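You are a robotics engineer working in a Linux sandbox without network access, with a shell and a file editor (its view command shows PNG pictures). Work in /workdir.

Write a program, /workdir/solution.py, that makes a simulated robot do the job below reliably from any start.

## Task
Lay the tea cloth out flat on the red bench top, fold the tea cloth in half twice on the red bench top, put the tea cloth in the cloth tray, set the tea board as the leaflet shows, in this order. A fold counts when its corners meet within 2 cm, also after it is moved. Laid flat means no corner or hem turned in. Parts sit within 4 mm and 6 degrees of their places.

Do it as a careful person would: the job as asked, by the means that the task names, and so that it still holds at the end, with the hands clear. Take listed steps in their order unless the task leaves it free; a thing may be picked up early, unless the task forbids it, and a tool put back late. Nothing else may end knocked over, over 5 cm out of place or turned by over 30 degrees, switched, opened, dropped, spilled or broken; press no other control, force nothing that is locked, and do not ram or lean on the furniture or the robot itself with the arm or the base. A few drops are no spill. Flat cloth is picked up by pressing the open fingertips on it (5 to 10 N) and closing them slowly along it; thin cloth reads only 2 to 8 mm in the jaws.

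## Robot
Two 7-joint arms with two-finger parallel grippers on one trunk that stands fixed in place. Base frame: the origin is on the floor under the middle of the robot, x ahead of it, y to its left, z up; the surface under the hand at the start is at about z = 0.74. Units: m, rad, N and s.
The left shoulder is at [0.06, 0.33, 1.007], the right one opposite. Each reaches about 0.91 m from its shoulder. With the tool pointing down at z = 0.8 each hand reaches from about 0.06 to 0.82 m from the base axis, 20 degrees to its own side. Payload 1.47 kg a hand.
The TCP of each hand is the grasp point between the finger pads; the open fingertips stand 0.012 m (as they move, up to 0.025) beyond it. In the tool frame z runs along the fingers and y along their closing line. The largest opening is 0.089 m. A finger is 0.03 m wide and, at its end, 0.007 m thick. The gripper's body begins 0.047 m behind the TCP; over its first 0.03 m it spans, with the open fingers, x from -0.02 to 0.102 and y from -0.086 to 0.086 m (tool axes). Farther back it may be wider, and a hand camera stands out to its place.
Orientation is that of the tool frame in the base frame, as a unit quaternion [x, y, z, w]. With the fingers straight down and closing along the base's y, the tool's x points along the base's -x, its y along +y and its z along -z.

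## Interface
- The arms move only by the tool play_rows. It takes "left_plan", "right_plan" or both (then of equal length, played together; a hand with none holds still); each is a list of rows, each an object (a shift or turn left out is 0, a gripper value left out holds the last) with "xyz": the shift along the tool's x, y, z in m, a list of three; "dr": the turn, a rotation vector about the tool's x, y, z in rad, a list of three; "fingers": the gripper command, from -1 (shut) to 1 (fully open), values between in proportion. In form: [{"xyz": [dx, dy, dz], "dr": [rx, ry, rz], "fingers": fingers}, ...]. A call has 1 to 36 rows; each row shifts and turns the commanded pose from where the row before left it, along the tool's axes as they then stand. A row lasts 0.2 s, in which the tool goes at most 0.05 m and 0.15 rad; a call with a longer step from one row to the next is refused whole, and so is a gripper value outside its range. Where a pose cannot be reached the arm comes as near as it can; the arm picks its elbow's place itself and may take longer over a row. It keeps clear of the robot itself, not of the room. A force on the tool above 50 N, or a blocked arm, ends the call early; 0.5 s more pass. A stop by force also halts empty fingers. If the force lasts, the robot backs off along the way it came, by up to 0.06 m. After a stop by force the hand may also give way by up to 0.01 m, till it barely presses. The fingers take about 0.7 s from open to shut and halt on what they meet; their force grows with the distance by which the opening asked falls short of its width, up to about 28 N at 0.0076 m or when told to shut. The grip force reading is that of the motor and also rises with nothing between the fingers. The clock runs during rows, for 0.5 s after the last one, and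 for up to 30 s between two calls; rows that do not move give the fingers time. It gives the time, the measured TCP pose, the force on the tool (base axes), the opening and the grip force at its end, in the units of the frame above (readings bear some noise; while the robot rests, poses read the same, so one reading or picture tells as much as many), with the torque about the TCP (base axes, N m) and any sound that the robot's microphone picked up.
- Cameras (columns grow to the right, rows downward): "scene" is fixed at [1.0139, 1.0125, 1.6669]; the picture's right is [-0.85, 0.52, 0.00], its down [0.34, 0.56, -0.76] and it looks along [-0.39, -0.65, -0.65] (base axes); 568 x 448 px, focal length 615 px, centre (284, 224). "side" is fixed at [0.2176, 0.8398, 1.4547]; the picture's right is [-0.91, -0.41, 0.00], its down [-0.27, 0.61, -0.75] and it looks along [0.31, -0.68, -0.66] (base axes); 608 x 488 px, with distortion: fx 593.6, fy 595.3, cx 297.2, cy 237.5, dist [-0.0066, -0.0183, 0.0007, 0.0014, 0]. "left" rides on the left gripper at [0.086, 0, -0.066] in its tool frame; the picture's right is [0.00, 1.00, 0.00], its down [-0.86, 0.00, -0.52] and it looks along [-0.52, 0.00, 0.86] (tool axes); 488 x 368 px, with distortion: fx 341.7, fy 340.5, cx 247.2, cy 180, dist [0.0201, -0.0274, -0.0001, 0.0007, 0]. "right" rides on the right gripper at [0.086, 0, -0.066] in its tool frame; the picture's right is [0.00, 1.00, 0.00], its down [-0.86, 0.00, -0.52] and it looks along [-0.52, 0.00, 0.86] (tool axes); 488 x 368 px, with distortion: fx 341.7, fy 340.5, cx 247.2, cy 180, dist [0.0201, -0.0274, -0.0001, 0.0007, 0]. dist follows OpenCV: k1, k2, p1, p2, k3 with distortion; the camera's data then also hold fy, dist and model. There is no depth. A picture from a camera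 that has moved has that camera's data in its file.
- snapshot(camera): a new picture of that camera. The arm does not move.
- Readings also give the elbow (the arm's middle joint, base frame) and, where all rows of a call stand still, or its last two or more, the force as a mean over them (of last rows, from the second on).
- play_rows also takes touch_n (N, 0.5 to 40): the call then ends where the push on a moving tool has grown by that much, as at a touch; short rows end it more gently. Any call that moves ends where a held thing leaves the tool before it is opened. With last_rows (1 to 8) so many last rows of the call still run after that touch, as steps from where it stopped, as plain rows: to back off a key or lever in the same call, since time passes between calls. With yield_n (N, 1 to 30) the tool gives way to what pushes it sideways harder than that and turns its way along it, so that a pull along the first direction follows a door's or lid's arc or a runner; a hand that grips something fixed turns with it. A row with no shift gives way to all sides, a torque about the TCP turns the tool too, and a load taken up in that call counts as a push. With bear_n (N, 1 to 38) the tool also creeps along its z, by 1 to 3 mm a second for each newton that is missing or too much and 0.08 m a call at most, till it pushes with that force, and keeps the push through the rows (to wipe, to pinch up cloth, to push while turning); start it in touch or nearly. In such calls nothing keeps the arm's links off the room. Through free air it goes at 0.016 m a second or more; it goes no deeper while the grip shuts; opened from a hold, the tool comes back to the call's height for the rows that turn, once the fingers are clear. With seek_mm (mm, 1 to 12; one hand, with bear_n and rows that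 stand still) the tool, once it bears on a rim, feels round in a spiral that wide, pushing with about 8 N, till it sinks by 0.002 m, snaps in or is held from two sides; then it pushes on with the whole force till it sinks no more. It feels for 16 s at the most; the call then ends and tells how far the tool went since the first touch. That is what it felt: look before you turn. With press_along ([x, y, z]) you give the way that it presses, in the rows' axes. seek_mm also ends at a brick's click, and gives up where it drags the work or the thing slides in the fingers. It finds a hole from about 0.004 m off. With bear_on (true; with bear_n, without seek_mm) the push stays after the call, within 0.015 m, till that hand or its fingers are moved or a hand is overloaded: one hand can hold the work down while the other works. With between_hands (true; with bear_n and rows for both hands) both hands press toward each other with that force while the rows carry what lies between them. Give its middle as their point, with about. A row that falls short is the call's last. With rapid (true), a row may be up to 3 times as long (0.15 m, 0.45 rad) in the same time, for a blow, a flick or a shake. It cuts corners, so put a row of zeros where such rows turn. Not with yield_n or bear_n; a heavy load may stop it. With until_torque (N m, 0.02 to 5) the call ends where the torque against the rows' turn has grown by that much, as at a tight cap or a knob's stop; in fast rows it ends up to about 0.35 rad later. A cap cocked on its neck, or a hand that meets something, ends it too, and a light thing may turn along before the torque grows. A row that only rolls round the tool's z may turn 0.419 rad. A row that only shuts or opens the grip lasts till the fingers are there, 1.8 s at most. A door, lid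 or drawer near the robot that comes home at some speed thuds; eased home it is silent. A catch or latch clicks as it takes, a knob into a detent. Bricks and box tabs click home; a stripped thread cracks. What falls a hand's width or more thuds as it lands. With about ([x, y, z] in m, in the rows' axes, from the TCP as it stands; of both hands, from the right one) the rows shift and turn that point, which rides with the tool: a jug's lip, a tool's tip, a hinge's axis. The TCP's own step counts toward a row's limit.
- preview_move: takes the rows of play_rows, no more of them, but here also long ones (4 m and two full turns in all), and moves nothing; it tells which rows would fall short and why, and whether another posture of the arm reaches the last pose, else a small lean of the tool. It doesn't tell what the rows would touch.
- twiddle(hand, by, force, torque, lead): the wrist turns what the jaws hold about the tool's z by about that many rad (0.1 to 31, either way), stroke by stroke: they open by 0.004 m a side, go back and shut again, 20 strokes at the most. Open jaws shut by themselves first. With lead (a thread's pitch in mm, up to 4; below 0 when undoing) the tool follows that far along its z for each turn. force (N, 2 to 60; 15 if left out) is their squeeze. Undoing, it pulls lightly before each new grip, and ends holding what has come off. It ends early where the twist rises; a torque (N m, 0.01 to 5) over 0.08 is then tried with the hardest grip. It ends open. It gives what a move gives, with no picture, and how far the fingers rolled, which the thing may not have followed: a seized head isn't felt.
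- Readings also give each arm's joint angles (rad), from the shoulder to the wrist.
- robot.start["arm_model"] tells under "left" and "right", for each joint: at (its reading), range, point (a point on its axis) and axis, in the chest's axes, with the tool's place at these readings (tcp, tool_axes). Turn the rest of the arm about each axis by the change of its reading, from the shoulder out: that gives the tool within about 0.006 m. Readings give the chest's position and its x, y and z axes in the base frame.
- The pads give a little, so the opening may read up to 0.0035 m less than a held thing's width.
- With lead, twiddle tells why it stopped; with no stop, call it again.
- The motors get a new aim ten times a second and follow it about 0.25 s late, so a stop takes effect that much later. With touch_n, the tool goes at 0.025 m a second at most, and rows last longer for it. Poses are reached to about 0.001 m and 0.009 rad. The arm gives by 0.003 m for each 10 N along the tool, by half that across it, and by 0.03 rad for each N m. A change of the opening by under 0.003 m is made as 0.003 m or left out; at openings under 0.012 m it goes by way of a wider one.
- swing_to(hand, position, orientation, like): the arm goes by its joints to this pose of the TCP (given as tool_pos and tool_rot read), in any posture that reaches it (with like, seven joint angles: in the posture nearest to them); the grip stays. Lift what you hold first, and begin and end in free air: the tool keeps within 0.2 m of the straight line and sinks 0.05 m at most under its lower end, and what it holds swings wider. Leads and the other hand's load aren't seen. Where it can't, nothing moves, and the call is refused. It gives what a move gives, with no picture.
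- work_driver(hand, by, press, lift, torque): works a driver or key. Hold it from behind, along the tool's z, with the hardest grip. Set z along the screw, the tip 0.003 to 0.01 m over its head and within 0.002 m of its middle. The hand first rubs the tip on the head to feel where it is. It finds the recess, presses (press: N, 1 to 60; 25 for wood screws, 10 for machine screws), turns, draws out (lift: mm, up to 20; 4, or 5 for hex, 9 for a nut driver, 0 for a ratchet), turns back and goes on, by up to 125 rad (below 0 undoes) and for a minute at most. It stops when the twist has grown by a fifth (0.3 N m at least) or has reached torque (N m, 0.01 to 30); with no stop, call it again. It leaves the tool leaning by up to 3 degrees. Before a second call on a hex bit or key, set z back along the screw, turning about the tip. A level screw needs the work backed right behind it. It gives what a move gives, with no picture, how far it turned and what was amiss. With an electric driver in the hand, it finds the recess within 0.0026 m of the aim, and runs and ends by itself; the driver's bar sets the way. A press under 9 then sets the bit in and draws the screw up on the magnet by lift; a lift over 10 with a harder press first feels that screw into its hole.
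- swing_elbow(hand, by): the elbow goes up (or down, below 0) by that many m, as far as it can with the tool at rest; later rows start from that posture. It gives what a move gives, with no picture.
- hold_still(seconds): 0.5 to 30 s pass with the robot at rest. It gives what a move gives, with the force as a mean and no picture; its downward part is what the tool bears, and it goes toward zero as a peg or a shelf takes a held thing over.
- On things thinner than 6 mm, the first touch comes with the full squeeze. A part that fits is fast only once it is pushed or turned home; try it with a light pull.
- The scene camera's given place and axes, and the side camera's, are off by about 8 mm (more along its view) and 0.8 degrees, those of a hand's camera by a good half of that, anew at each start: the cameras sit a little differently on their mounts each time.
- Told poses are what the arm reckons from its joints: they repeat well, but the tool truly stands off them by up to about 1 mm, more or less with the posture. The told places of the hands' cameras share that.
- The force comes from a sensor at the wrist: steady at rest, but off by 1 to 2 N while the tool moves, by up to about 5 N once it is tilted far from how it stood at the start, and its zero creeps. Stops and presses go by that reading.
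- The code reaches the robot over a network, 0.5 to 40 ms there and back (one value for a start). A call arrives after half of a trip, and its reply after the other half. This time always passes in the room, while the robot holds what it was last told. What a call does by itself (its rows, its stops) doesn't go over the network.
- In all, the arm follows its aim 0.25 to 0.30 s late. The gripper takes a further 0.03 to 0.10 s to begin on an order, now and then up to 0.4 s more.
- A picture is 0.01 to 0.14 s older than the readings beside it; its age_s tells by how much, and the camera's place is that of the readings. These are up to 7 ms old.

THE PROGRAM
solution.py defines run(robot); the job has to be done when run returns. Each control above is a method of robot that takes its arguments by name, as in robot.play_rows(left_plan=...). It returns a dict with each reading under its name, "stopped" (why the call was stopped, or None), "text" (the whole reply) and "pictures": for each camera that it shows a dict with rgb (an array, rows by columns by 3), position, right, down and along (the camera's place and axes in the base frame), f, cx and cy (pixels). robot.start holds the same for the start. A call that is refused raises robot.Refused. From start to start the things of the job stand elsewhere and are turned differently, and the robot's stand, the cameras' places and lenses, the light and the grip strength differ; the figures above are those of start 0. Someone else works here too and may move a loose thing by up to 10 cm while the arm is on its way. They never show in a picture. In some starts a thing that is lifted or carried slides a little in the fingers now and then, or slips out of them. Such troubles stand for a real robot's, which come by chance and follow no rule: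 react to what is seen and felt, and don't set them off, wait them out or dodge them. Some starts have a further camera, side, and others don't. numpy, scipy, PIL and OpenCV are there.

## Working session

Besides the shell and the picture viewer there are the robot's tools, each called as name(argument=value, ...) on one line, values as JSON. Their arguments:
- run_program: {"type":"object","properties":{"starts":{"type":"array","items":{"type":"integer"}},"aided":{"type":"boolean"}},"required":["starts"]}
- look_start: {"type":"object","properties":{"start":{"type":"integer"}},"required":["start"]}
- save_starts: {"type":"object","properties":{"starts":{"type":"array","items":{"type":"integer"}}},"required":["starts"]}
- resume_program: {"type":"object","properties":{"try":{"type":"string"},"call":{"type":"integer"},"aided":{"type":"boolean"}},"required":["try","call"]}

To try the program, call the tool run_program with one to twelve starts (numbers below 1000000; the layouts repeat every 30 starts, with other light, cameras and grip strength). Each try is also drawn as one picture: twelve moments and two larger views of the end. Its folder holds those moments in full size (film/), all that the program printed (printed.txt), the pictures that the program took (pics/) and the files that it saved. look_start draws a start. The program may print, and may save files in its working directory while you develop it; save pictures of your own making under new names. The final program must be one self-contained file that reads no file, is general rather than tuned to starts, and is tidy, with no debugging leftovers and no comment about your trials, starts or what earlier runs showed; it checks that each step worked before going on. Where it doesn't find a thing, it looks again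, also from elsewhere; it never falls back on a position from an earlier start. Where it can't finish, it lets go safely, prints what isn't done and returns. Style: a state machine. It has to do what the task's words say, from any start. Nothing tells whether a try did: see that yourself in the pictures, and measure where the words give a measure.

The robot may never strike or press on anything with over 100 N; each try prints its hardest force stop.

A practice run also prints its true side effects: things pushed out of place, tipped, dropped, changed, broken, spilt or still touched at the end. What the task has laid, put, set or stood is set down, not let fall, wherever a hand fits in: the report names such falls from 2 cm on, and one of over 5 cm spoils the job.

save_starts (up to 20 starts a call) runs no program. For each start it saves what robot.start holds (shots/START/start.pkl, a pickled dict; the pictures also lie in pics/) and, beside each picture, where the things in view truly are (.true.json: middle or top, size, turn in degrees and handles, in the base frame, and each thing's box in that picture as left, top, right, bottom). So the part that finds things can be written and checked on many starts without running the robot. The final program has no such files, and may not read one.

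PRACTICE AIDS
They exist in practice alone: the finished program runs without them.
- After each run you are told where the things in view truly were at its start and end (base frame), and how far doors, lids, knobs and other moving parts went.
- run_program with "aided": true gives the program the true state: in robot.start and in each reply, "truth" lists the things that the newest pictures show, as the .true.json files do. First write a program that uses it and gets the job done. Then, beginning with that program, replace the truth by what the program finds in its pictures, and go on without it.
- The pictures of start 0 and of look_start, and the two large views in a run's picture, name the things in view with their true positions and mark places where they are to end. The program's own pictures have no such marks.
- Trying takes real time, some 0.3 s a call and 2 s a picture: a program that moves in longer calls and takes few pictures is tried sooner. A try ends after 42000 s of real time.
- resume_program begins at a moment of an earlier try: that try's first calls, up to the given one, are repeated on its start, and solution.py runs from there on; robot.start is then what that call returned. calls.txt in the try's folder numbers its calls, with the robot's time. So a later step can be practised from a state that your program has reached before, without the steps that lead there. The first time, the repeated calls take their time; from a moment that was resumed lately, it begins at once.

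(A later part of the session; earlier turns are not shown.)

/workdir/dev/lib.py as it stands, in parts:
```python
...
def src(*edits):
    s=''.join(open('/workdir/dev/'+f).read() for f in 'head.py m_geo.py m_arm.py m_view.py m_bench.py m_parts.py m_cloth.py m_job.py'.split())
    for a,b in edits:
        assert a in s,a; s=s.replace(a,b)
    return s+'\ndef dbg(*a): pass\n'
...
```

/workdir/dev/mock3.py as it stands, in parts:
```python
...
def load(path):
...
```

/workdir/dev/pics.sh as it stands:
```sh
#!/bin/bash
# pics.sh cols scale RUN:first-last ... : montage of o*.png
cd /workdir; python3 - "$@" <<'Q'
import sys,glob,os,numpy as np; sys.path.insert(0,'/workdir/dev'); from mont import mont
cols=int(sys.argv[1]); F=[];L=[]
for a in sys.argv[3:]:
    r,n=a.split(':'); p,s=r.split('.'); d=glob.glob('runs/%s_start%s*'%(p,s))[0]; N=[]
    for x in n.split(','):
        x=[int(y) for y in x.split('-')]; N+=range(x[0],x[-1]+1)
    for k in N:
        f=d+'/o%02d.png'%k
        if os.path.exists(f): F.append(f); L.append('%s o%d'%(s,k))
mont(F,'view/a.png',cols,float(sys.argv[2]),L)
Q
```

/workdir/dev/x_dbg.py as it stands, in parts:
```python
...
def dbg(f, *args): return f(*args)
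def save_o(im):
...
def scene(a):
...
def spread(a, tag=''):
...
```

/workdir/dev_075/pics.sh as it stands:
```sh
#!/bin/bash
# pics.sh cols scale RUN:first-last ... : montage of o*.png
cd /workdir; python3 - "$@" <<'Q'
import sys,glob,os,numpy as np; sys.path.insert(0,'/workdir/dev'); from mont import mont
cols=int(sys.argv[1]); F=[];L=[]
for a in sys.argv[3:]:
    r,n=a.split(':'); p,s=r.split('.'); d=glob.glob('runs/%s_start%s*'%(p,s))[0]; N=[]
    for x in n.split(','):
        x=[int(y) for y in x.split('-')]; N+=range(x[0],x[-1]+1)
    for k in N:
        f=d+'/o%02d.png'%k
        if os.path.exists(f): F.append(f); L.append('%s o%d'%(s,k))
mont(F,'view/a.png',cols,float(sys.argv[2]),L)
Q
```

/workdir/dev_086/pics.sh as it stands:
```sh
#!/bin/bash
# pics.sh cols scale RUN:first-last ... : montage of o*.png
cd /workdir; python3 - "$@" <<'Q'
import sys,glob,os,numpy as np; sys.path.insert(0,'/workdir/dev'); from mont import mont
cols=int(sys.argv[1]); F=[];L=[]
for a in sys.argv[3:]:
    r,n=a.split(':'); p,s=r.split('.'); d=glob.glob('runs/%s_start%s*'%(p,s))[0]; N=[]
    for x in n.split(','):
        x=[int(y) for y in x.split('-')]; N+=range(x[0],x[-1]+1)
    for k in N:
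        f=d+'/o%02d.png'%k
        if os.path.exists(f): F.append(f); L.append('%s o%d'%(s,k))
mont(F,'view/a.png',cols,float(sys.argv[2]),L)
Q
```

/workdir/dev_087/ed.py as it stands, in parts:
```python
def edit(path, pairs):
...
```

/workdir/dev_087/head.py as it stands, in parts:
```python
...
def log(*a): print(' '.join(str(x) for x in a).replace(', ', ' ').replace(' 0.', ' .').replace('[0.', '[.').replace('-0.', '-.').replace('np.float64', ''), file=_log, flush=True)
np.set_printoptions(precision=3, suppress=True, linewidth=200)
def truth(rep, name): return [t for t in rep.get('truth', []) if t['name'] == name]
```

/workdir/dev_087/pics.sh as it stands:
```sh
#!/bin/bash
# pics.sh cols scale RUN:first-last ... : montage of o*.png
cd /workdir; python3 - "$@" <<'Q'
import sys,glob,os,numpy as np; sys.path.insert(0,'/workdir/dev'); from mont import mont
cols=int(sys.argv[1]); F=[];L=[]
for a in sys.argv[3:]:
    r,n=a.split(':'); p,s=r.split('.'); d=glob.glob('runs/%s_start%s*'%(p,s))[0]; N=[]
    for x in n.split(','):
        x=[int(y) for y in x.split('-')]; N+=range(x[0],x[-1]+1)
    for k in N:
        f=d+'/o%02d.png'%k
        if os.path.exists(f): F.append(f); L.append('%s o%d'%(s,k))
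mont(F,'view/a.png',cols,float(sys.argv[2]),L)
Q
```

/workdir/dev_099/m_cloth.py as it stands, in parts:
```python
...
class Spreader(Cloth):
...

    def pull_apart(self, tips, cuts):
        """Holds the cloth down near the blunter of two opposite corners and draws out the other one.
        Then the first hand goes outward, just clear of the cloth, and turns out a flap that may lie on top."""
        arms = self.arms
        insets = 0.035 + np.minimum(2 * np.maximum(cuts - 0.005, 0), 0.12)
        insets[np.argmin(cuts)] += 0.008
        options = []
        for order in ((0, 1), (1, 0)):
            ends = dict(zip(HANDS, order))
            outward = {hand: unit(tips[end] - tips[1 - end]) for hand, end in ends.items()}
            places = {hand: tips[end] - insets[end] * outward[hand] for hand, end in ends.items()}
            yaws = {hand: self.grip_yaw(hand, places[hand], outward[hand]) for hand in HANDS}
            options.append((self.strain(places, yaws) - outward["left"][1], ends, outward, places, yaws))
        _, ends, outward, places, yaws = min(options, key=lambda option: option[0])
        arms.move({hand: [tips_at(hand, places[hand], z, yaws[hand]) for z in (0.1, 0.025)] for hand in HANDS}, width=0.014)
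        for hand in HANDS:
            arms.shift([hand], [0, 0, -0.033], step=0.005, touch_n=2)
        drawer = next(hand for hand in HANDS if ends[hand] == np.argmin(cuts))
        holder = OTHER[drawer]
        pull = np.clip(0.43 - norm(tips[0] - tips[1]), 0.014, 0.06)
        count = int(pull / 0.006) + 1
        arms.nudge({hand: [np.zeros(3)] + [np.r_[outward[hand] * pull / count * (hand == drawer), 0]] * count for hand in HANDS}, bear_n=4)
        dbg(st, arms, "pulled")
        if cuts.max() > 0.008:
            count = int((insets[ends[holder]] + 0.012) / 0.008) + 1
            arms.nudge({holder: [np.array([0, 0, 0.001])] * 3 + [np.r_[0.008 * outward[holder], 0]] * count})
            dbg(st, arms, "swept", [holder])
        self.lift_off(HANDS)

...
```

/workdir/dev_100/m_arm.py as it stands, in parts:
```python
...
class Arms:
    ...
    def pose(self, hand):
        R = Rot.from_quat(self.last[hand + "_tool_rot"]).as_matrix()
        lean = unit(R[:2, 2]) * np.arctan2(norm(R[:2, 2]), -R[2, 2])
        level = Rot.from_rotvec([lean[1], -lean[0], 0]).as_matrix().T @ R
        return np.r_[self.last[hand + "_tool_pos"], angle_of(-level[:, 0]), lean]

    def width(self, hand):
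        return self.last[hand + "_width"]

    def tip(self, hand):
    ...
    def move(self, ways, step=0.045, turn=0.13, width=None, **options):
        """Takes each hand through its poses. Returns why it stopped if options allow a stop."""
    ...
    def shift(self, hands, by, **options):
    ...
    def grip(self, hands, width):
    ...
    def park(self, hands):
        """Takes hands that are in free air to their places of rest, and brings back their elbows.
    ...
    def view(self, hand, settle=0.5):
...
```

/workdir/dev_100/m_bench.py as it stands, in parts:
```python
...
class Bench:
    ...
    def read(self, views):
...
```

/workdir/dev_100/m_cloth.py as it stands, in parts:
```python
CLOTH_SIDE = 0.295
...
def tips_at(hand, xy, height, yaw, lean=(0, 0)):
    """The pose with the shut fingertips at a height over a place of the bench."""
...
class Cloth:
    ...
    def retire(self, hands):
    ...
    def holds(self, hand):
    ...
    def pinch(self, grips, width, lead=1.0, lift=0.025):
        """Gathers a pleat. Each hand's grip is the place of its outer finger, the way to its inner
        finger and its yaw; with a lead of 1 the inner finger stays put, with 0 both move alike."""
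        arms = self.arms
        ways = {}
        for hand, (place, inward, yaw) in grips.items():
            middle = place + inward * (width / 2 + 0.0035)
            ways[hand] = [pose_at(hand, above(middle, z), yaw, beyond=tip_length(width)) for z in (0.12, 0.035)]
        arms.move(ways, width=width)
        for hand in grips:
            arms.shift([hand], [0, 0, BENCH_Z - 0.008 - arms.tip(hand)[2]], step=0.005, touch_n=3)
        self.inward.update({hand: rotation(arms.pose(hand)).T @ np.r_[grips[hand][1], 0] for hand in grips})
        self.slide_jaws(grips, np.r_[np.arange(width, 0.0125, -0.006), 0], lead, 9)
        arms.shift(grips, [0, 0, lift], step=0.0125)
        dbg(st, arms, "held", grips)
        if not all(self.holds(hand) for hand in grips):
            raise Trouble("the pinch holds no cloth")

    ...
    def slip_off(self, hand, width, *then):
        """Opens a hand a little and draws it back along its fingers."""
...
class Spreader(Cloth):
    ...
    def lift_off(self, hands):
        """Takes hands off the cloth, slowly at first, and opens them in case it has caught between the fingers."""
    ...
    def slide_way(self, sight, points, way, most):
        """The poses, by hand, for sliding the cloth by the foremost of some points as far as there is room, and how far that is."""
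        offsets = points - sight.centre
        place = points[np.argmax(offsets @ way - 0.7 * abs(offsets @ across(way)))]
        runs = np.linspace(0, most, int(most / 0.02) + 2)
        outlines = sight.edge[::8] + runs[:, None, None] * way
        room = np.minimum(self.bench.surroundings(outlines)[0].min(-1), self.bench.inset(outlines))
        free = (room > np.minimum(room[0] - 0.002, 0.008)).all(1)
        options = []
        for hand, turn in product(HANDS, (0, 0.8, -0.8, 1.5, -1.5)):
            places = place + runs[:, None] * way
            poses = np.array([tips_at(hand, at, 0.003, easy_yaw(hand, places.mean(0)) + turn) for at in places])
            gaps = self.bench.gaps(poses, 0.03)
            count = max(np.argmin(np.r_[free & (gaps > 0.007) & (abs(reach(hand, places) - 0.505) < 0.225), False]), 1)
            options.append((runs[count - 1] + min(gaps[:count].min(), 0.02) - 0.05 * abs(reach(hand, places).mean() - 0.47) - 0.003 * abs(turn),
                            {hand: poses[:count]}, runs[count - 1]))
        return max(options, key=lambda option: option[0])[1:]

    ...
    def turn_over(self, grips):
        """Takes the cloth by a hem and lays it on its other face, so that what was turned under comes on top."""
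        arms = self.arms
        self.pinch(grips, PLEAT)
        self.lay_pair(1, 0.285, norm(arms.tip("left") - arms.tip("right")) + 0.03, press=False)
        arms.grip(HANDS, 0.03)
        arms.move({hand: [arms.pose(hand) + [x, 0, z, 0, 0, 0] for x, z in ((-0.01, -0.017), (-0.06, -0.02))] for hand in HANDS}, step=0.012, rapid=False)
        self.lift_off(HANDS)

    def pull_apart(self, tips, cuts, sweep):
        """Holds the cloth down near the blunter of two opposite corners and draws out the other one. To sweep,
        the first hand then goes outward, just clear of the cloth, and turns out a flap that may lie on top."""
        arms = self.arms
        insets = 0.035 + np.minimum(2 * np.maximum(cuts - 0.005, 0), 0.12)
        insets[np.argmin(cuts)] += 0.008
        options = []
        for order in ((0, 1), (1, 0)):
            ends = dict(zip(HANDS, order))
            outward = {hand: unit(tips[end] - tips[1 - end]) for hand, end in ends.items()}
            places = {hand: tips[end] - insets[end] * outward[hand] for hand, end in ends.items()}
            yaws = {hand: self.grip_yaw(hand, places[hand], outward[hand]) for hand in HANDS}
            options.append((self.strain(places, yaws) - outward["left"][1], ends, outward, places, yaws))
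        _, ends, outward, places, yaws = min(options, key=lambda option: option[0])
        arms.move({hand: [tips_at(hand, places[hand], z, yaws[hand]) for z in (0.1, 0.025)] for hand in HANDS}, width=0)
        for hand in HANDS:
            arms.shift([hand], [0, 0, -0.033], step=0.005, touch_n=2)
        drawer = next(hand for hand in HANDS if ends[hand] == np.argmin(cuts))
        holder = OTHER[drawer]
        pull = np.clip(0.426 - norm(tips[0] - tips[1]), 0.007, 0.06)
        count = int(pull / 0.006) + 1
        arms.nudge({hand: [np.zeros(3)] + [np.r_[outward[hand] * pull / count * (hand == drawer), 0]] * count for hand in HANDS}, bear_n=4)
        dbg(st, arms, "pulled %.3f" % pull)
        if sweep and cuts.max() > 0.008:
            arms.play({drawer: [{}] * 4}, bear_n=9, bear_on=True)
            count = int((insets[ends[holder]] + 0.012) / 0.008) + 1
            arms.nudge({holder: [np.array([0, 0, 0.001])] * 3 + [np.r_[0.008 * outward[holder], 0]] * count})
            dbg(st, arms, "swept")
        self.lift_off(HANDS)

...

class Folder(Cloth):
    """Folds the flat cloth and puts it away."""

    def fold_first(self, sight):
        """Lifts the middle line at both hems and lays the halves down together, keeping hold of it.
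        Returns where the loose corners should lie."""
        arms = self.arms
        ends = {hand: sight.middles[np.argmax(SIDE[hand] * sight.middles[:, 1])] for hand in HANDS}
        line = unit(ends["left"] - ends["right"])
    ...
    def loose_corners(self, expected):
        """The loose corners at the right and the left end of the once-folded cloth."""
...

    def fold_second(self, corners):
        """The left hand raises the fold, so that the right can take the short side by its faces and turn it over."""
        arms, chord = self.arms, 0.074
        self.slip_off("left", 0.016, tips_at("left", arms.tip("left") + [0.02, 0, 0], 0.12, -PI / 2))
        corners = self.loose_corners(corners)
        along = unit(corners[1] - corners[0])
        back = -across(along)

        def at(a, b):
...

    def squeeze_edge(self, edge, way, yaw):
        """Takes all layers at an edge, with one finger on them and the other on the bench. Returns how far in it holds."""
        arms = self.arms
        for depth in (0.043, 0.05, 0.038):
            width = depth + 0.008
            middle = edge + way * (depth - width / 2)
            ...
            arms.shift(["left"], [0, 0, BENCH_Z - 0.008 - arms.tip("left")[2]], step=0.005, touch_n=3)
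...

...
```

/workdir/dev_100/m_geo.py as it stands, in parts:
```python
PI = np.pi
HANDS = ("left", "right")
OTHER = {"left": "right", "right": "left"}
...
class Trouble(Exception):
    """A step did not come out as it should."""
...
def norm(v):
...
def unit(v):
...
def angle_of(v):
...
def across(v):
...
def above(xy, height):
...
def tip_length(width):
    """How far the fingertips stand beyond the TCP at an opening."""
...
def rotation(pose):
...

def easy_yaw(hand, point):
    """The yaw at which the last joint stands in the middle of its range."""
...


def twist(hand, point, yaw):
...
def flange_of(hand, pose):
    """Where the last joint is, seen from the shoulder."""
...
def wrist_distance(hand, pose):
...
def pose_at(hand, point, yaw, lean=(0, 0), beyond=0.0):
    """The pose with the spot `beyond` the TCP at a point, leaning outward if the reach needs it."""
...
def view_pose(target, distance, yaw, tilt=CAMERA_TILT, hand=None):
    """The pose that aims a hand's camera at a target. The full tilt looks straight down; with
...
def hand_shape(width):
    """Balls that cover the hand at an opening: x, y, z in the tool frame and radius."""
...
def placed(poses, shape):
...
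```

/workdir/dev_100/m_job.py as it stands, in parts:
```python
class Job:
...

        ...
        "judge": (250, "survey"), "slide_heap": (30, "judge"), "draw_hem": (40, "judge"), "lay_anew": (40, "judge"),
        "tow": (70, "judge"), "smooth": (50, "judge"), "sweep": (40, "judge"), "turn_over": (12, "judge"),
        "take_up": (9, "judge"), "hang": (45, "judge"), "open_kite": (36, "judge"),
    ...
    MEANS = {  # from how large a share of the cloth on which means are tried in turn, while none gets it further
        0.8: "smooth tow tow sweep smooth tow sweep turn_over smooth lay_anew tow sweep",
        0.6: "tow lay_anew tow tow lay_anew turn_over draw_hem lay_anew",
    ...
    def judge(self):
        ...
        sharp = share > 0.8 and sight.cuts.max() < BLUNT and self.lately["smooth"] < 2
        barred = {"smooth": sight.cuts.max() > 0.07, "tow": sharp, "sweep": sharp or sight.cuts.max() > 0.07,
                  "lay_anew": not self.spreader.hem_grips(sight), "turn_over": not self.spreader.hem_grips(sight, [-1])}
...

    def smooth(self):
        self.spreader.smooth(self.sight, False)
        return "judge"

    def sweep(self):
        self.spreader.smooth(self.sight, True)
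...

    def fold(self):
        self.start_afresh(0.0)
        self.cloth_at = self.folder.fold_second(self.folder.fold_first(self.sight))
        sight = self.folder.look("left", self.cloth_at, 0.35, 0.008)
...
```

View /workdir/view/a.png

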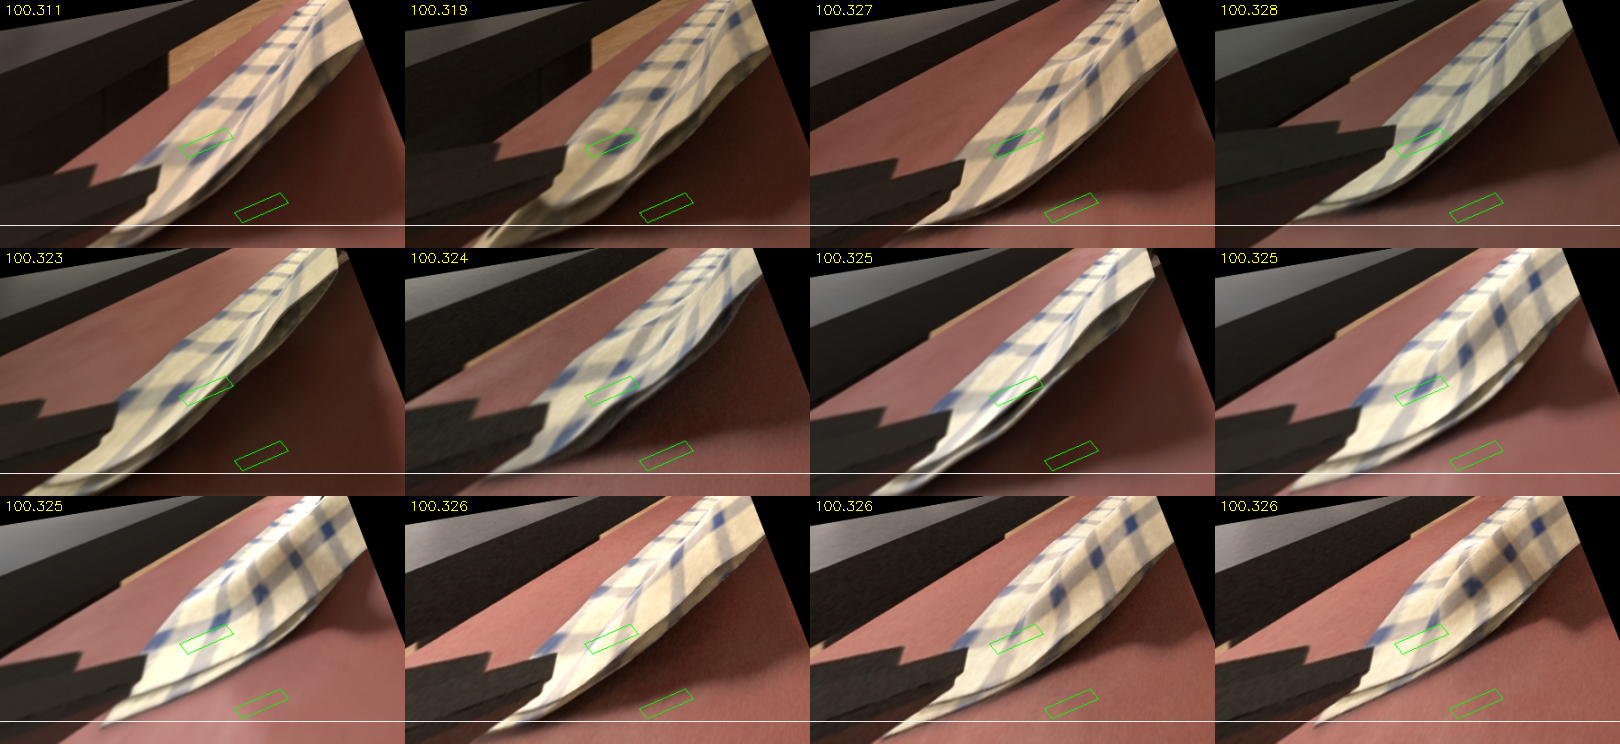

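```bash
cd /workdir; grep -n "def choose_zone" -A48 dev/m_bench.py; python3 - <<'Q'
import glob,re,json
rows={}
for d in sorted(glob.glob('/workdir/runs/08[3-9]_start*')+glob.glob('/workdir/runs/100_start*')):
    try: T=open(d+'/log.txt').read()
    except: continue
    m=re.search(r'zone \[(.*?)\]',T); f=re.search(r'loose \[\[(.*?)\]',T)
    if not m: continue
    s=int(re.search(r'start(\d+)',d).group(1))%30
    t=json.load(open(glob.glob('/workdir/shots/%d/pics/*scene.true.json'%s)[0])); t=t if isinstance(t,list) else t['things']
    b=[x for x in t if 'bench' in x['name']][0]
    y=(b.get('centre') or b.get('top'))[1]
    rows[s]=(m.group(1),round(y-.695-.24,3))
for s in sorted(rows): print(s,rows[s],end='; ')
Q
```

```text
246:    def choose_zone(self):
247-        """Picks the work place for the cloth, and the place of its first fold."""
248-        cells, free = MAP.points(), self.open_cells(MAP, False)
249-        costs = 8 * np.maximum(0.2 - MAP.cell * ndimage.distance_transform_cdt(free, "chessboard"), 0)
250-        costs += 3 * np.maximum(0.24 - self.leaflet.distance(cells), 0) + norm((cells - [0.48, 0]) * [0.6, 1])
251-        costs += 3 * np.maximum(cells[..., 1] - 0.08, 0)
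252-        for hand in HANDS:
253-            costs += 4 * np.maximum(reach(hand, cells + [0.15, SIDE[hand] * 0.06]) - 0.71, 0)
254-        for part in self.loose:
255-            costs += 0.03 * (abs(cells - part.at).max(-1) < 0.25)
256-        self.zone = cells[np.unravel_index(np.argmin(costs), costs.shape)]
257-        ahead = ~free & (abs(cells[..., 1] - self.zone[1]) < 0.16) & (cells[..., 0] > self.zone[0])
258-        self.far = cells[ahead][:, 0].min(initial=1.0)
259-        self.fold = np.array([max(self.near + 0.16, min(self.far - 0.2, 0.47)), self.zone[1]])
260-        self.track = self.tow_track(self.fold + [-0.129, 0.074], 0, 1)
261-
262-    def out_of_way(self, points):
263-        """How far points are from where the cloth and the hands need room."""
264-        heap = self.zone if self.heap_middle() is None else self.heap_middle()
265-        boxes = (Box(self.zone, 0, np.array([0.49, 0.53])), Box(self.fold - [0.035, 0.25], 0, np.array([0.24, 0.2])),
266-                 Box((heap + self.zone) / 2, angle_of(heap - self.zone), np.array([norm(heap - self.zone), 0.28])))
267-        return np.min([box.distance(points) for box in boxes] + [self.off_track(points)], axis=0)
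268-
269-    def off_track(self, points):
270-        """How far parts at these points are from the way of the folded cloth to the tray."""
271-        places, yaws = self.track
272-        middles = np.vstack([places + far * np.c_[np.cos(yaws), np.sin(yaws)] for far in (0.04, 0.11)])
273-        return spatial.KDTree(middles[self.tray.distance(middles) > -0.02]).query(points)[0] - 0.135
274-
275-    def tow_track(self, tail, yaw, heed):
276-        """A smooth way along which the folded cloth can be drawn into the tray: places of its trailing edge, and headings.
277-        The more heed it takes of the parts, the further it goes round them."""
278-        share = np.linspace(0, 1, 36)[:, None]
279-        weights = np.hstack([(1 - share) ** 3, 3 * share * (1 - share) ** 2, 3 * share ** 2 * (1 - share), share ** 3])
280-        outline = np.array([(x, y) for x in (0, 0.05, 0.1, 0.15) for y in (-0.075, 0, 0.075)])
281-        options = []
282-        for side, askew, first, last in product(range(4), (-0.12, 0, 0.12), *[(0.04, 0.07, 0.1, 0.14, 0.2, 0.28, 0.38)] * 2):
283-            inward = heading(self.tray.yaw + side * PI / 2 + askew)
284-            end = self.tray.centre - (0.063 - 0.05 * abs(askew)) * inward
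285-            places = weights @ np.array([tail, tail + first * heading(yaw), end - last * inward, end])
286-            steps = np.gradient(places, axis=0)
287-            yaws = np.unwrap(np.r_[yaw, np.arctan2(steps[1:, 1], steps[1:, 0])])
288-            ways = np.c_[np.cos(yaws), np.sin(yaws)]
289-            cloth = places[:, None] + outline[:, :1] * ways[:, None] + outline[:, 1:] * ways[:, None, ::-1] * [-1, 1]
290-            lengths, bends = norm(np.diff(places, axis=0)), abs(np.diff(yaws))
291-            options.append((lengths.sum() + 0.1 * bends.sum() + 2 * np.maximum(bends - lengths / 0.11, 0).sum() + 1.5 * abs(askew)
292-                            + 0.5 * (yaws[np.argmax(self.tray.distance(cloth).min(1) < 0)] - yaws[-1] + askew) ** 2
293-                            + 30 * max(0.012 - self.board.distance(cloth).min(), 0) + 40 * max(0.03 - self.leaflet.distance(cloth).min(), 0)
294-                            + 30 * max(-self.inset(cloth).min() - 0.01, 0) + heed * sum(max(0.055 - norm(cloth - part.at).min(), 0) for part in self.loose)
0 ('.52 .  ', -0.905); 1 ('.48 .  ', -0.655); 2 ('.485 .   ', -0.655); 3 (' .465 -.14 ', -0.655); 4 (' .48  -.135', -1.005); 5 ('.48 .  ', -0.655); 6 (' .575 -.03 ', -0.705); 7 (' .525 -.01 ', -0.555); 8 (' .46 -.02', -0.905); 9 (' .52  -.055', -0.905); 10 ('.48  .015', -0.805); 11 (' .53  -.055', -0.705); 12 ('.48 .02', -0.655); 13 ('.48  .025', -0.755); 14 ('.48 .  ', -0.855); 15 ('.39  .035', -0.705); 16 (' .525 -.045', -0.705); 17 ('.52 .  ', -0.905); 18 (' .545 -.055', -1.055); 19 (' .525 -.08 ', -0.605); 20 ('.52 .01', -0.705); 21 (' .465 -.01 ', -0.705); 22 ('.48  .035', -0.755); 23 (' .455 -.05 ', -0.605); 24 ('.48 .06', -0.855); 25 ('.475 .005', -0.855); 26 (' .48  -.095', -0.955); 27 (' .43  -.015', -0.655); 28 ('.485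 .005', -0.855); 29 (' .47  -.125', -1.055); 
```

```bash
cd /workdir/dev; cat > /tmp/p1.py <<'Q'
from ed import edit
edit('m_geo.py',[("def easy_yaw(hand, point):",'''def attitude(R):
    """The yaw and the lean of a tool that is turned so."""
    lean = unit(R[:2, 2]) * np.arctan2(norm(R[:2, 2]), -R[2, 2])
    return angle_of(-(Rot.from_rotvec([lean[1], -lean[0], 0]).as_matrix().T @ R)[:, 0]), lean


def easy_yaw(hand, point):''')])
edit('m_arm.py',[(("        R = Rot.from_quat(self.last","    def width(self, hand):"),'''        yaw, lean = attitude(Rot.from_quat(self.last[hand + "_tool_rot"]).as_matrix())
        return np.r_[self.last[hand + "_tool_pos"], yaw, lean]

''')])
edit('m_cloth.py',[(("    def fold_second(self, corners):","    def squeeze_edge("),'''    def take_side(self, corners):
        """The left hand raises the fold, so that the right can take the short side by its faces."""
        arms = self.arms
        self.slip_off("left", 0.016, tips_at("left", arms.tip("left") + [0.02, 0, 0], 0.12, -PI / 2))
        strip = Strip(self.loose_corners(corners))
        along, back, at = strip.along, strip.back, strip.at

        def ridge(a, b, high, lean=0.4):
            return tips_at("left", at(a, b), high, angle_of(-along), -0.5 * along - lean * back)

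        def side(a, high=P.high):
            return pose_at("right", above(at(a, P.b), high), angle_of(-back) + P.roll, P.lean * along, tip_length(P.width))

        arms.move({"left": ridge(0.117, 0.135, 0.14)}, width=0.045)
        arms.move({"right": tips_at("right", at(0.024, 0.107), 0.06, angle_of(along), -0.5 * back), "left": ridge(0.117, 0.135, 0.1)}, step=0.02)
        arms.move({"left": ridge(0.085, 0.11, 0.025)}, step=0.015)
        arms.grip(["left"], 0)
        dbg(st, arms, "ridge", ["left"])
        if not self.holds("left"):
            raise Trouble("the fold was missed")
        self.slip_off("right", 0.016, tips_at("right", at(-0.05, 0.13), 0.13, angle_of(along) + 0.3, 0.3 * along - 0.2 * back), side(-0.04, 0.1))
        arms.move({"left": ridge(*P.ridge)}, step=0.015)
        for depth in P.depths:
            arms.move({"right": side(-0.035, 0.04)}, width=P.width)
            dbg(side_shot, arms, "right", "raised")
            arms.move({"right": [side(-0.015), side(depth)]}, step=0.01)
            dbg(side_shot, arms, "right", "in")
            arms.grip(["right"], 0)
            dbg(st, arms, "side", ["right"])
            dbg(side_shot, arms, "right", "shut")
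            if 0.0018 < arms.width("right") < 0.005:
                break
            arms.grip(["right"], P.width)
            arms.move({"right": side(-0.015)}, step=0.01, rapid=False)
        else:
            raise Trouble("the short side was not taken whole")
        arms.move({"right": strip.holding(depth - P.pull, P.chord, 0.026, 0.7), "left": ridge(0.077, 0.122, 0.018, 0.6)}, step=0.01)
        self.slip_off("left", 0.02, ridge(0.177, 0.14, 0.15, 0))
        arms.shift(["right"], np.r_[-P.tow * along, 0], step=0.01)
        return strip.corners

    def fold_second(self, corners):
        """Turns over the short side that the right hand holds. Returns the middle of the folded cloth."""
        arms, strip = self.arms, Strip(self.loose_corners(corners))
        depth, chord = np.array([strip.along, strip.back]) @ (arms.tip("right")[:2] - strip.corners[0])
        length = norm(strip.corners[1] - strip.corners[0])
        dbg(log, "chord %.3f depth %.3f length %.3f" % (chord, depth, length))
        dbg(side_shot, arms, "right", "flat")
        arms.park(["left"])
        end = length + 0.45 * np.clip(0.022 - depth, -0.025, 0.015) - 0.011
        way = [strip.holding(a, chord + b, high, lean) for a, b, high, lean in P.path(end)]
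        dbg(carry_shots, self, strip, way)
        arms.move({"right": way}, step=0.02)
        dbg(scene_spread, arms, "held")
        self.slip_off("right", 0.02, tips_at("right", strip.at(end + 0.023, chord), 0.1, angle_of(-strip.back)))
        self.retire(["right"])
        return strip.at(0.75 * length, CLOTH_SIDE / 4)

'''),
("class Folder(Cloth):",'''class Strip:
    """The once-folded cloth. Places on it are given from its right loose corner: along the hems, and back to the fold."""

    def __init__(self, corners):
        self.corners, self.along = corners, unit(corners[1] - corners[0])
        self.back = -across(self.along)

    def at(self, a, b):
        return self.corners[0] + a * self.along + b * self.back

    def holding(self, a, b, high, lean):
        """The pose in which the right hand keeps the short side square, with its fingers leaning along the hems."""
        slanted = rotation(np.r_[0, 0, 0, angle_of(-self.back), -P.slant * self.back])
        return tips_at("right", self.at(a, b), high, *attitude(Rot.from_rotvec(np.r_[lean * self.back, 0]).as_matrix() @ slanted))


class Folder(Cloth):'''),
("runs = np.linspace(0, most, int(most / 0.02) + 2)","runs = np.linspace(0, max(most, 0), int(abs(most) / 0.02) + 2)"),
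(("    def pull_apart(self, tips, cuts, sweep):","        arms = self.arms\n        insets"),'''    def pull_apart(self, tips, cuts):
        """Holds the cloth down near the blunter of two opposite corners and draws out the other one."""
'''),
("        holder = OTHER[drawer]\n",""),
(("        if sweep and cuts.max() > 0.008:","class Strip:"),'''        self.lift_off(HANDS)

    def smooth(self, sight):
        """Draws out both diagonals, the one with the blunter corner last."""
        for i in sorted((0, 1), key=lambda i: sight.cuts[i::2].max()):
            self.pull_apart(sight.tips[i::2], sight.cuts[i::2])


''')])
edit('m_job.py',[(' "sweep": (40, "judge"),',''),('"smooth tow tow sweep smooth tow sweep turn_over smooth lay_anew tow sweep"','"smooth tow tow smooth lay_anew tow turn_over lay_anew smooth tow"'),
(' "sweep": sharp or sight.cuts.max() > 0.07,',''),
(("    def smooth(self):","    def fold(self):"),'''    def smooth(self):
        self.spreader.smooth(self.sight)
        return "judge"

'''),
("self.folder.fold_second(self.folder.fold_first(self.sight))","self.folder.fold_second(self.folder.take_side(self.folder.fold_first(self.sight)))"),
])
Q
PYTHONPATH=. python3 /tmp/p1.py
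cat >> x_dbg.py <<'Q'
class P:
    b, high, roll, lean, width, depths, ridge = 0.077, 0.026, 1.2, 1.1, 0.06, (0.036, 0.045), (0.091, 0.09, 0.068)
    slant, chord, pull, tow = 0.33, 0.055, 0.005, 0.015
    def path(end): return ((0.054, 0, 0.06, 0.4), (0.12, -0.005, 0.08, 0.2), (end - 0.07, -0.012, 0.075, 0.1), (end - 0.01, -0.015, 0.06, -0.1), (end + 0.004, -0.012, 0.045, -0.3), (end, 0.005, 0.018, -0.45))
    shots = ()
def carry_shots(F, strip, way):
    a = F.arms
    if not P.shots: return
    a.move({'left': view_pose(above(strip.at(0.25, 0.04), 0.03), 0.3, -PI / 2 + 0.5, -0.35)})
    for k in range(len(way)):
        a.move({'right': way[k]}, step=0.02)
        if k in P.shots:
            v = a.view('left'); spread(a, 'carry%d' % k); save_o(cv2.resize(v.rgb[20:280, 84:404, ::-1], (400, 326)))
    del way[:-1]; a.park(['left'])
Q
cat > e40.py <<'Q'
STOP_AT, RESUME, CAP, CORNER_SHOTS, RESUMED_STOP = (), {'fold': 'judge'}, 1700, False, ('survey', 'take_up', 'stow', 'draw_hem', 'lay_anew', 'tow')
P.shots = (2, 3, 4, 5)
Q
./mk.sh e40.py; cd ..; python3 - <<'Q'
import sys; sys.path.insert(0,'dev')
from lib import *
exec(src())
class P: slant=.33
s=Strip(np.array([[.35,-.2],[.35,.1]]))
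for L in (.7,0,-.45):
    p=s.holding(.03,.05,.03,L); print(p, rotation(p)[:,1], rotation(p)[:,2], wrist_distance('right',p))
for y in(-.29,-.15,-.05):
  for x in (.33,.41):
    p=pose_at("right", above([x+.077,y-.035], .026), PI + 1.2, [0,1.1], tip_length(.06)); print(p,wrist_distance('right',p),twist('right',p,p[3]),flange_of('right',p), (placed([p],hand_shape(.06))[0][:,2]-hand_shape(.06)[:,3]).min()-.74)
Q
```

```text
[ 0.408 -0.185  0.788 -3.02  -0.358  0.673] [-0.    -0.765 -0.644] [-0.324  0.609 -0.724] 0.3570425798082119
[ 0.408 -0.17   0.793  3.142 -0.33   0.   ] [-0. -1.  0.] [-0.324  0.    -0.946] 0.38674403113093403
[ 0.408 -0.16   0.791  3.065 -0.341 -0.433] [-0.    -0.9    0.435] [-0.324 -0.411 -0.852] 0.44185825521359373
[ 0.407 -0.344  0.775  4.342  0.     1.1  ] 0.3648830351388509 1.239076859960762 [ 0.347 -0.233 -0.12 ] 0.003689630977787406
[ 0.487 -0.344  0.775  4.342  0.     1.1  ] 0.4294311481705939 1.231761157699264 [ 0.427 -0.233 -0.12 ] 0.003689630977787406
[ 0.407 -0.204  0.775  4.342  0.     1.1  ] 0.30303115912951184 0.8505887399712306 [ 0.347 -0.093 -0.12 ] 0.003689630977787406
[ 0.487 -0.204  0.775  4.342  0.     1.1  ] 0.3773683503945705 0.912127765060978 [ 0.427 -0.093 -0.12 ] 0.003689630977787406
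[ 0.407 -0.104  0.775  4.342  0.     1.1  ] 0.29239890349309944 0.621837132249027 [ 0.347  0.007 -0.12 ] 0.003689630977787406
[ 0.487 -0.104  0.775  4.342  0.     1.1  ] 0.3683409585039851 0.7124157873967181 [ 0.427  0.007 -0.12 ] 0.003689630977787406
```

resume_program(try="100_start326", call=308, aided=true)

```text
start 326: the program ran to its end; ended at 702 s after 70 calls; force stops 0; side effects: none; picture: runs/101_start326/film.png
truly, at the start (base frame, m): tea cloth middle [0.506, 0.021, 0.76], its own corners [[0.474, 0.107, 0.746], [0.467, 0.01, 0.741], [0.492, -0.084, 0.741], [0.573, 0.053, 0.741]], 19% lying open; red bench top top [0.675, -0.02, 0.74], turned -90.0 degrees; tray top [0.704, 0.314, 0.745], turned -92.0 degrees; tea board middle [0.396, 0.25, 0.751], turned -81.0 degrees; brewing pot middle [0.436, -0.248, 0.771], turned 36.0 degrees; leaf caddy middle [0.429, -0.158, 0.772], turned 171.0 degrees; tasting cup middle [0.565, -0.183, 0.759], turned 76.0 degrees; tasting cup middle [0.345, -0.409, 0.759], turned 12.0 degrees; tasting cup middle [0.568, -0.253, 0.759], turned 91.0 degrees; tasting cup middle [0.327, -0.133, 0.759], turned 22.0 degrees; tea strainer middle [0.648, -0.229, 0.762], turned 40.0 degrees; pot lid middle [0.525, -0.391, 0.755], turned -57.0 degrees; cloth tray middle [0.704, 0.314, 0.749], turned -92.0 degrees
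truly, at the end (base frame, m): tea cloth middle [0.408, -0.026, 0.745], its own corners [[0.34, 0.02, 0.744], [0.341, 0.061, 0.741], [0.336, 0.061, 0.743], [0.342, 0.019, 0.741]], 29% lying open; red bench top top [0.675, -0.02, 0.74], turned -90.0 degrees; tray top [0.704, 0.314, 0.745], turned -92.0 degrees; tea board middle [0.396, 0.25, 0.751], turned -81.0 degrees; brewing pot middle [0.498, 0.439, 0.771], turned 108.0 degrees; leaf caddy middle [0.419, 0.499, 0.772], turned -111.0 degrees; tasting cup middle [0.62, -0.48, 0.759], turned 46.0 degrees; tasting cup middle [0.341, -0.46, 0.759], turned 3.0 degrees; tasting cup middle [0.521, -0.461, 0.759], turned 125.0 degrees; tasting cup middle [0.338, 0.439, 0.759], turned 103.0 degrees; tea strainer middle [0.679, -0.38, 0.762], turned -8.0 degrees; pot lid middle [0.582, -0.38, 0.755], turned -56.0 degrees
```

```bash
cd /workdir; cut -c1-170 runs/101_start326/log.txt; dev/pics.sh 4 1 101.326:2-14
```

```text
clock 05:43:29
restored /workdir/runs/100_start326/state583.2.pkl 583.2
> judge call 308 t 583.2 wall 579
  o1 sides [297 292 290 293] area .998 cuts [4 6 4 4] dent 4 true (0.99 array([295 289 292 295]) array([416 411]))
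> fold call 312 t 593.6 wall 586
   held | l [ .477 -.005  .746] w0.0025 | r [ .491 -.274  .747] w0.0025 
  o2 sides [148 301 150 289] area .509 cuts [4 3 9 3] dent 11 true (0.5 array([  8 291   6 296]) array([297 290]))
loose [[ .341 -.241]
 [ .338  .059]] off [[ .179  1.704]
 [-2.542  6.911]]
   ridge | l [ .45  -.155  .765] w0.0025 
raised max2d 297 max3d 297 [[-12 147 7] [10 -143 3] [11 -149 2] [-8 146 1]] top .841
in max2d 297 max3d 297 [[-12 147 7] [10 -143 3] [11 -149 2] [-8 146 1]] top .841
   side | r [ .417 -.2    .764] w0.0028 
shut max2d 293 max3d 293 [[-21 143 7] [18 -140 4] [20 -147 1] [-17 143 1]] top .84
  o6 sides [151 307 145 262] area .469 cuts [ 4 20 17  2] dent 32 true (0.48 array([  7 280   6 286]) array([285 281]))
loose [[ .339 -.273]
 [ .339  .033]] off [[ -2.264 -32.482]
 [  .979 -26.22 ]]
chord .058 depth .050 length .306
flat max2d 282 max3d 286 [[-2 140 7] [2 -138 44] [-3 -142 46] [3 140 1]] top .794
carry2 max2d 104 max3d 150 [[3 47 8] [-6 -39 105] [-5 -56 109] [7 47 1]] top .851
carry3 max2d 37 max3d 103 [[5 13 8] [-7 -5 88] [-7 -21 97] [9 12 1]] top .837
carry4 max2d 17 max3d 85 [[4 1 8] [-5 7 72] [-7 -8 84] [8 0 1]] top .824
carry5 max2d 39 max3d 50 [[-8 -15 4] [12 18 29] [2 15 39] [-5 -16 1]] top .791
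held max2d 38 max3d 50 [[-8 -15 4] [12 17 30] [2 15 40] [-5 -16 1]] top .791
  o12 sides [142 162 150 168] area .282 cuts [ 4  4  2 -1] dent 4 true (0.29 array([ 4 41  5 42]) array([41 42]))
      max2d 42 max3d 42 [[0 -20 4] [1 21 1] [-4 21 3] [2 -21 1]] top .763
> stow call 378 t 702.4 wall 900
```

View /workdir/view/a.png

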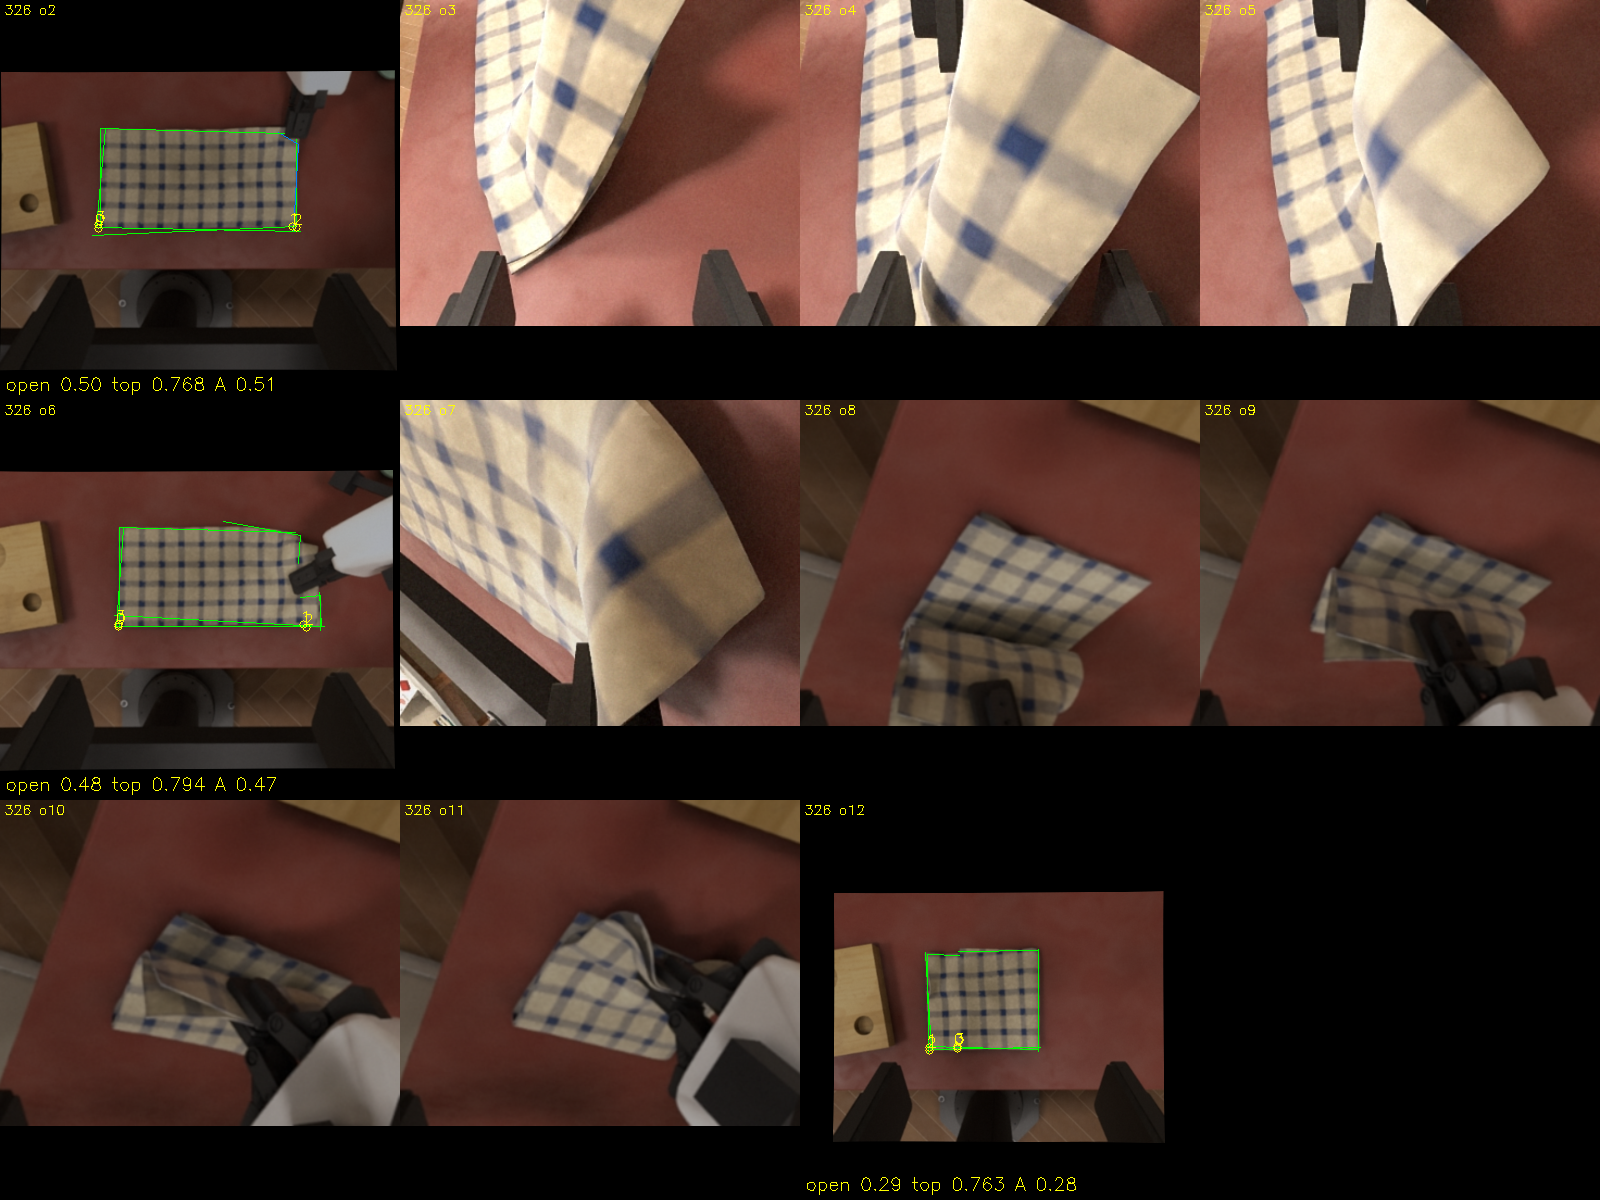

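```bash
cd /workdir/dev; cat > /tmp/p1.py <<'Q'
from ed import edit
edit('m_cloth.py',[(("        depth, chord = np.array([strip.along","        dbg(side_shot, arms, \"right\", \"flat\")"),'''        chord, length = strip.back @ (arms.tip("right")[:2] - strip.corners[0]), norm(strip.corners[1] - strip.corners[0])
        dbg(log, "chord %.3f tip to far end %.3f length %.3f" % (chord, norm(arms.tip("right")[:2] - strip.corners[1] - chord * strip.back), length))
'''),
("        end = length + 0.45 * np.clip(0.022 - depth, -0.025, 0.015) - 0.011\n","        end = length - P.short\n"),
("strip.at(end + 0.023, chord), 0.1,","strip.at(end + 0.04, chord + 0.02), 0.11,")])
edit('x_dbg.py',[(("    def path(end): return","    shots = ()"),'''    short = 0.048
    def path(end): return ((end - 0.18, 0, 0.05, 0.4), (end - 0.13, 0, 0.05, 0.2), (end - 0.06, 0, 0.042, 0.1), (end - 0.015, 0.003, 0.028, -0.1), (end, 0.005, 0.018, -0.45))
''')])
Q
PYTHONPATH=. python3 /tmp/p1.py; sed -i 's/^P.shots.*/P.shots = (4,)/' e40.py; ./mk.sh e40.py
cat > fl.sh <<'Q'
#!/bin/bash
# fl.sh PREFIX... : short fold log
cd /workdir; for p in "$@"; do for d in runs/${p}_*; do echo "== $d"; sed -n '/^> fold/,/^> stow/p' $d/log.txt | grep -E 'side \||^shut|^chord|^flat|^held|^ *max2d|TROUBLE|true \(0.[23]|^carry' | sed 's/true.*//' | cut -c1-130; done; done
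Q
chmod +x fl.sh
```

```text
(no output)
```

resume_program(try="100_start326", call=308, aided=true)

```text
start 326: the program ran to its end; ended at 696 s after 63 calls; force stops 0; side effects: none; picture: runs/102_start326/film.png
truly, at the start (base frame, m): tea cloth middle [0.506, 0.021, 0.76], its own corners [[0.474, 0.107, 0.746], [0.467, 0.01, 0.741], [0.492, -0.084, 0.741], [0.573, 0.053, 0.741]], 19% lying open; red bench top top [0.675, -0.02, 0.74], turned -90.0 degrees; tray top [0.704, 0.314, 0.745], turned -92.0 degrees; tea board middle [0.396, 0.25, 0.751], turned -81.0 degrees; brewing pot middle [0.436, -0.248, 0.771], turned 36.0 degrees; leaf caddy middle [0.429, -0.158, 0.772], turned 171.0 degrees; tasting cup middle [0.565, -0.183, 0.759], turned 76.0 degrees; tasting cup middle [0.345, -0.409, 0.759], turned 12.0 degrees; tasting cup middle [0.568, -0.253, 0.759], turned 91.0 degrees; tasting cup middle [0.327, -0.133, 0.759], turned 22.0 degrees; tea strainer middle [0.648, -0.229, 0.762], turned 40.0 degrees; pot lid middle [0.525, -0.391, 0.755], turned -57.0 degrees; cloth tray middle [0.704, 0.314, 0.749], turned -92.0 degrees
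truly, at the end (base frame, m): tea cloth middle [0.411, -0.045, 0.745], its own corners [[0.341, 0.03, 0.745], [0.35, 0.024, 0.746], [0.345, 0.025, 0.749], [0.344, 0.03, 0.741]], 27% lying open; red bench top top [0.675, -0.02, 0.74], turned -90.0 degrees; tray top [0.704, 0.314, 0.745], turned -92.0 degrees; tea board middle [0.396, 0.25, 0.751], turned -81.0 degrees; brewing pot middle [0.498, 0.439, 0.771], turned 108.0 degrees; leaf caddy middle [0.419, 0.499, 0.772], turned -111.0 degrees; tasting cup middle [0.62, -0.48, 0.759], turned 46.0 degrees; tasting cup middle [0.341, -0.46, 0.759], turned 3.0 degrees; tasting cup middle [0.521, -0.461, 0.759], turned 125.0 degrees; tasting cup middle [0.338, 0.439, 0.759], turned 103.0 degrees; tea strainer middle [0.679, -0.38, 0.762], turned -8.0 degrees; pot lid middle [0.582, -0.38, 0.755], turned -56.0 degrees
```

resume_program(try="100_start323", call=275, aided=true)

```text
start 323: the program ran to its end; ended at 613 s after 63 calls; force stops 0; side effects: none; picture: runs/103_start323/film.png
truly, at the start (base frame, m): tea cloth middle [0.511, 0.334, 0.759], its own corners [[0.506, 0.424, 0.746], [0.461, 0.354, 0.741], [0.454, 0.278, 0.745], [0.617, 0.339, 0.741]], 24% lying open; red bench top top [0.625, 0.33, 0.74], turned -90.0 degrees; tray top [0.669, 0.596, 0.745], turned -98.0 degrees; tea board middle [0.349, 0.627, 0.751], turned -93.0 degrees; brewing pot middle [0.589, 0.198, 0.771], turned 131.0 degrees; leaf caddy middle [0.319, -0.038, 0.772], turned -159.0 degrees; tasting cup middle [0.342, 0.333, 0.759], turned 35.0 degrees; tasting cup middle [0.342, -0.188, 0.759], turned -114.0 degrees; tasting cup middle [0.364, 0.126, 0.759], turned 62.0 degrees; tasting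 cup middle [0.477, 0.017, 0.759], turned -6.0 degrees; tea strainer middle [0.501, -0.15, 0.762], turned -71.0 degrees; pot lid middle [0.358, 0.209, 0.755], turned 15.0 degrees
truly, at the end (base frame, m): tea cloth middle [0.412, 0.001, 0.744], its own corners [[0.342, 0.077, 0.743], [0.349, 0.071, 0.745], [0.342, 0.066, 0.745], [0.344, 0.076, 0.741]], 26% lying open; red bench top top [0.625, 0.33, 0.74], turned -90.0 degrees; tray top [0.669, 0.596, 0.745], turned -98.0 degrees; tea board middle [0.349, 0.627, 0.751], turned -93.0 degrees; brewing pot middle [0.5, 0.779, 0.771], turned -158.0 degrees; leaf caddy middle [0.727, -0.117, 0.772], turned 169.0 degrees; tasting cup middle [0.342, 0.333, 0.759], turned 35.0 degrees; tasting cup middle [0.726, -0.217, 0.759], turned -123.0 degrees; tasting cup middle [0.358, 0.42, 0.759], turned 113.0 degrees; tasting cup middle [0.4, 0.819, 0.759], turned 90.0 degrees; tea strainer middle [0.725, -0.295, 0.762], turned -60.0 degrees; pot lid middle [0.339, 0.241, 0.755], turned 18.0 degrees
```

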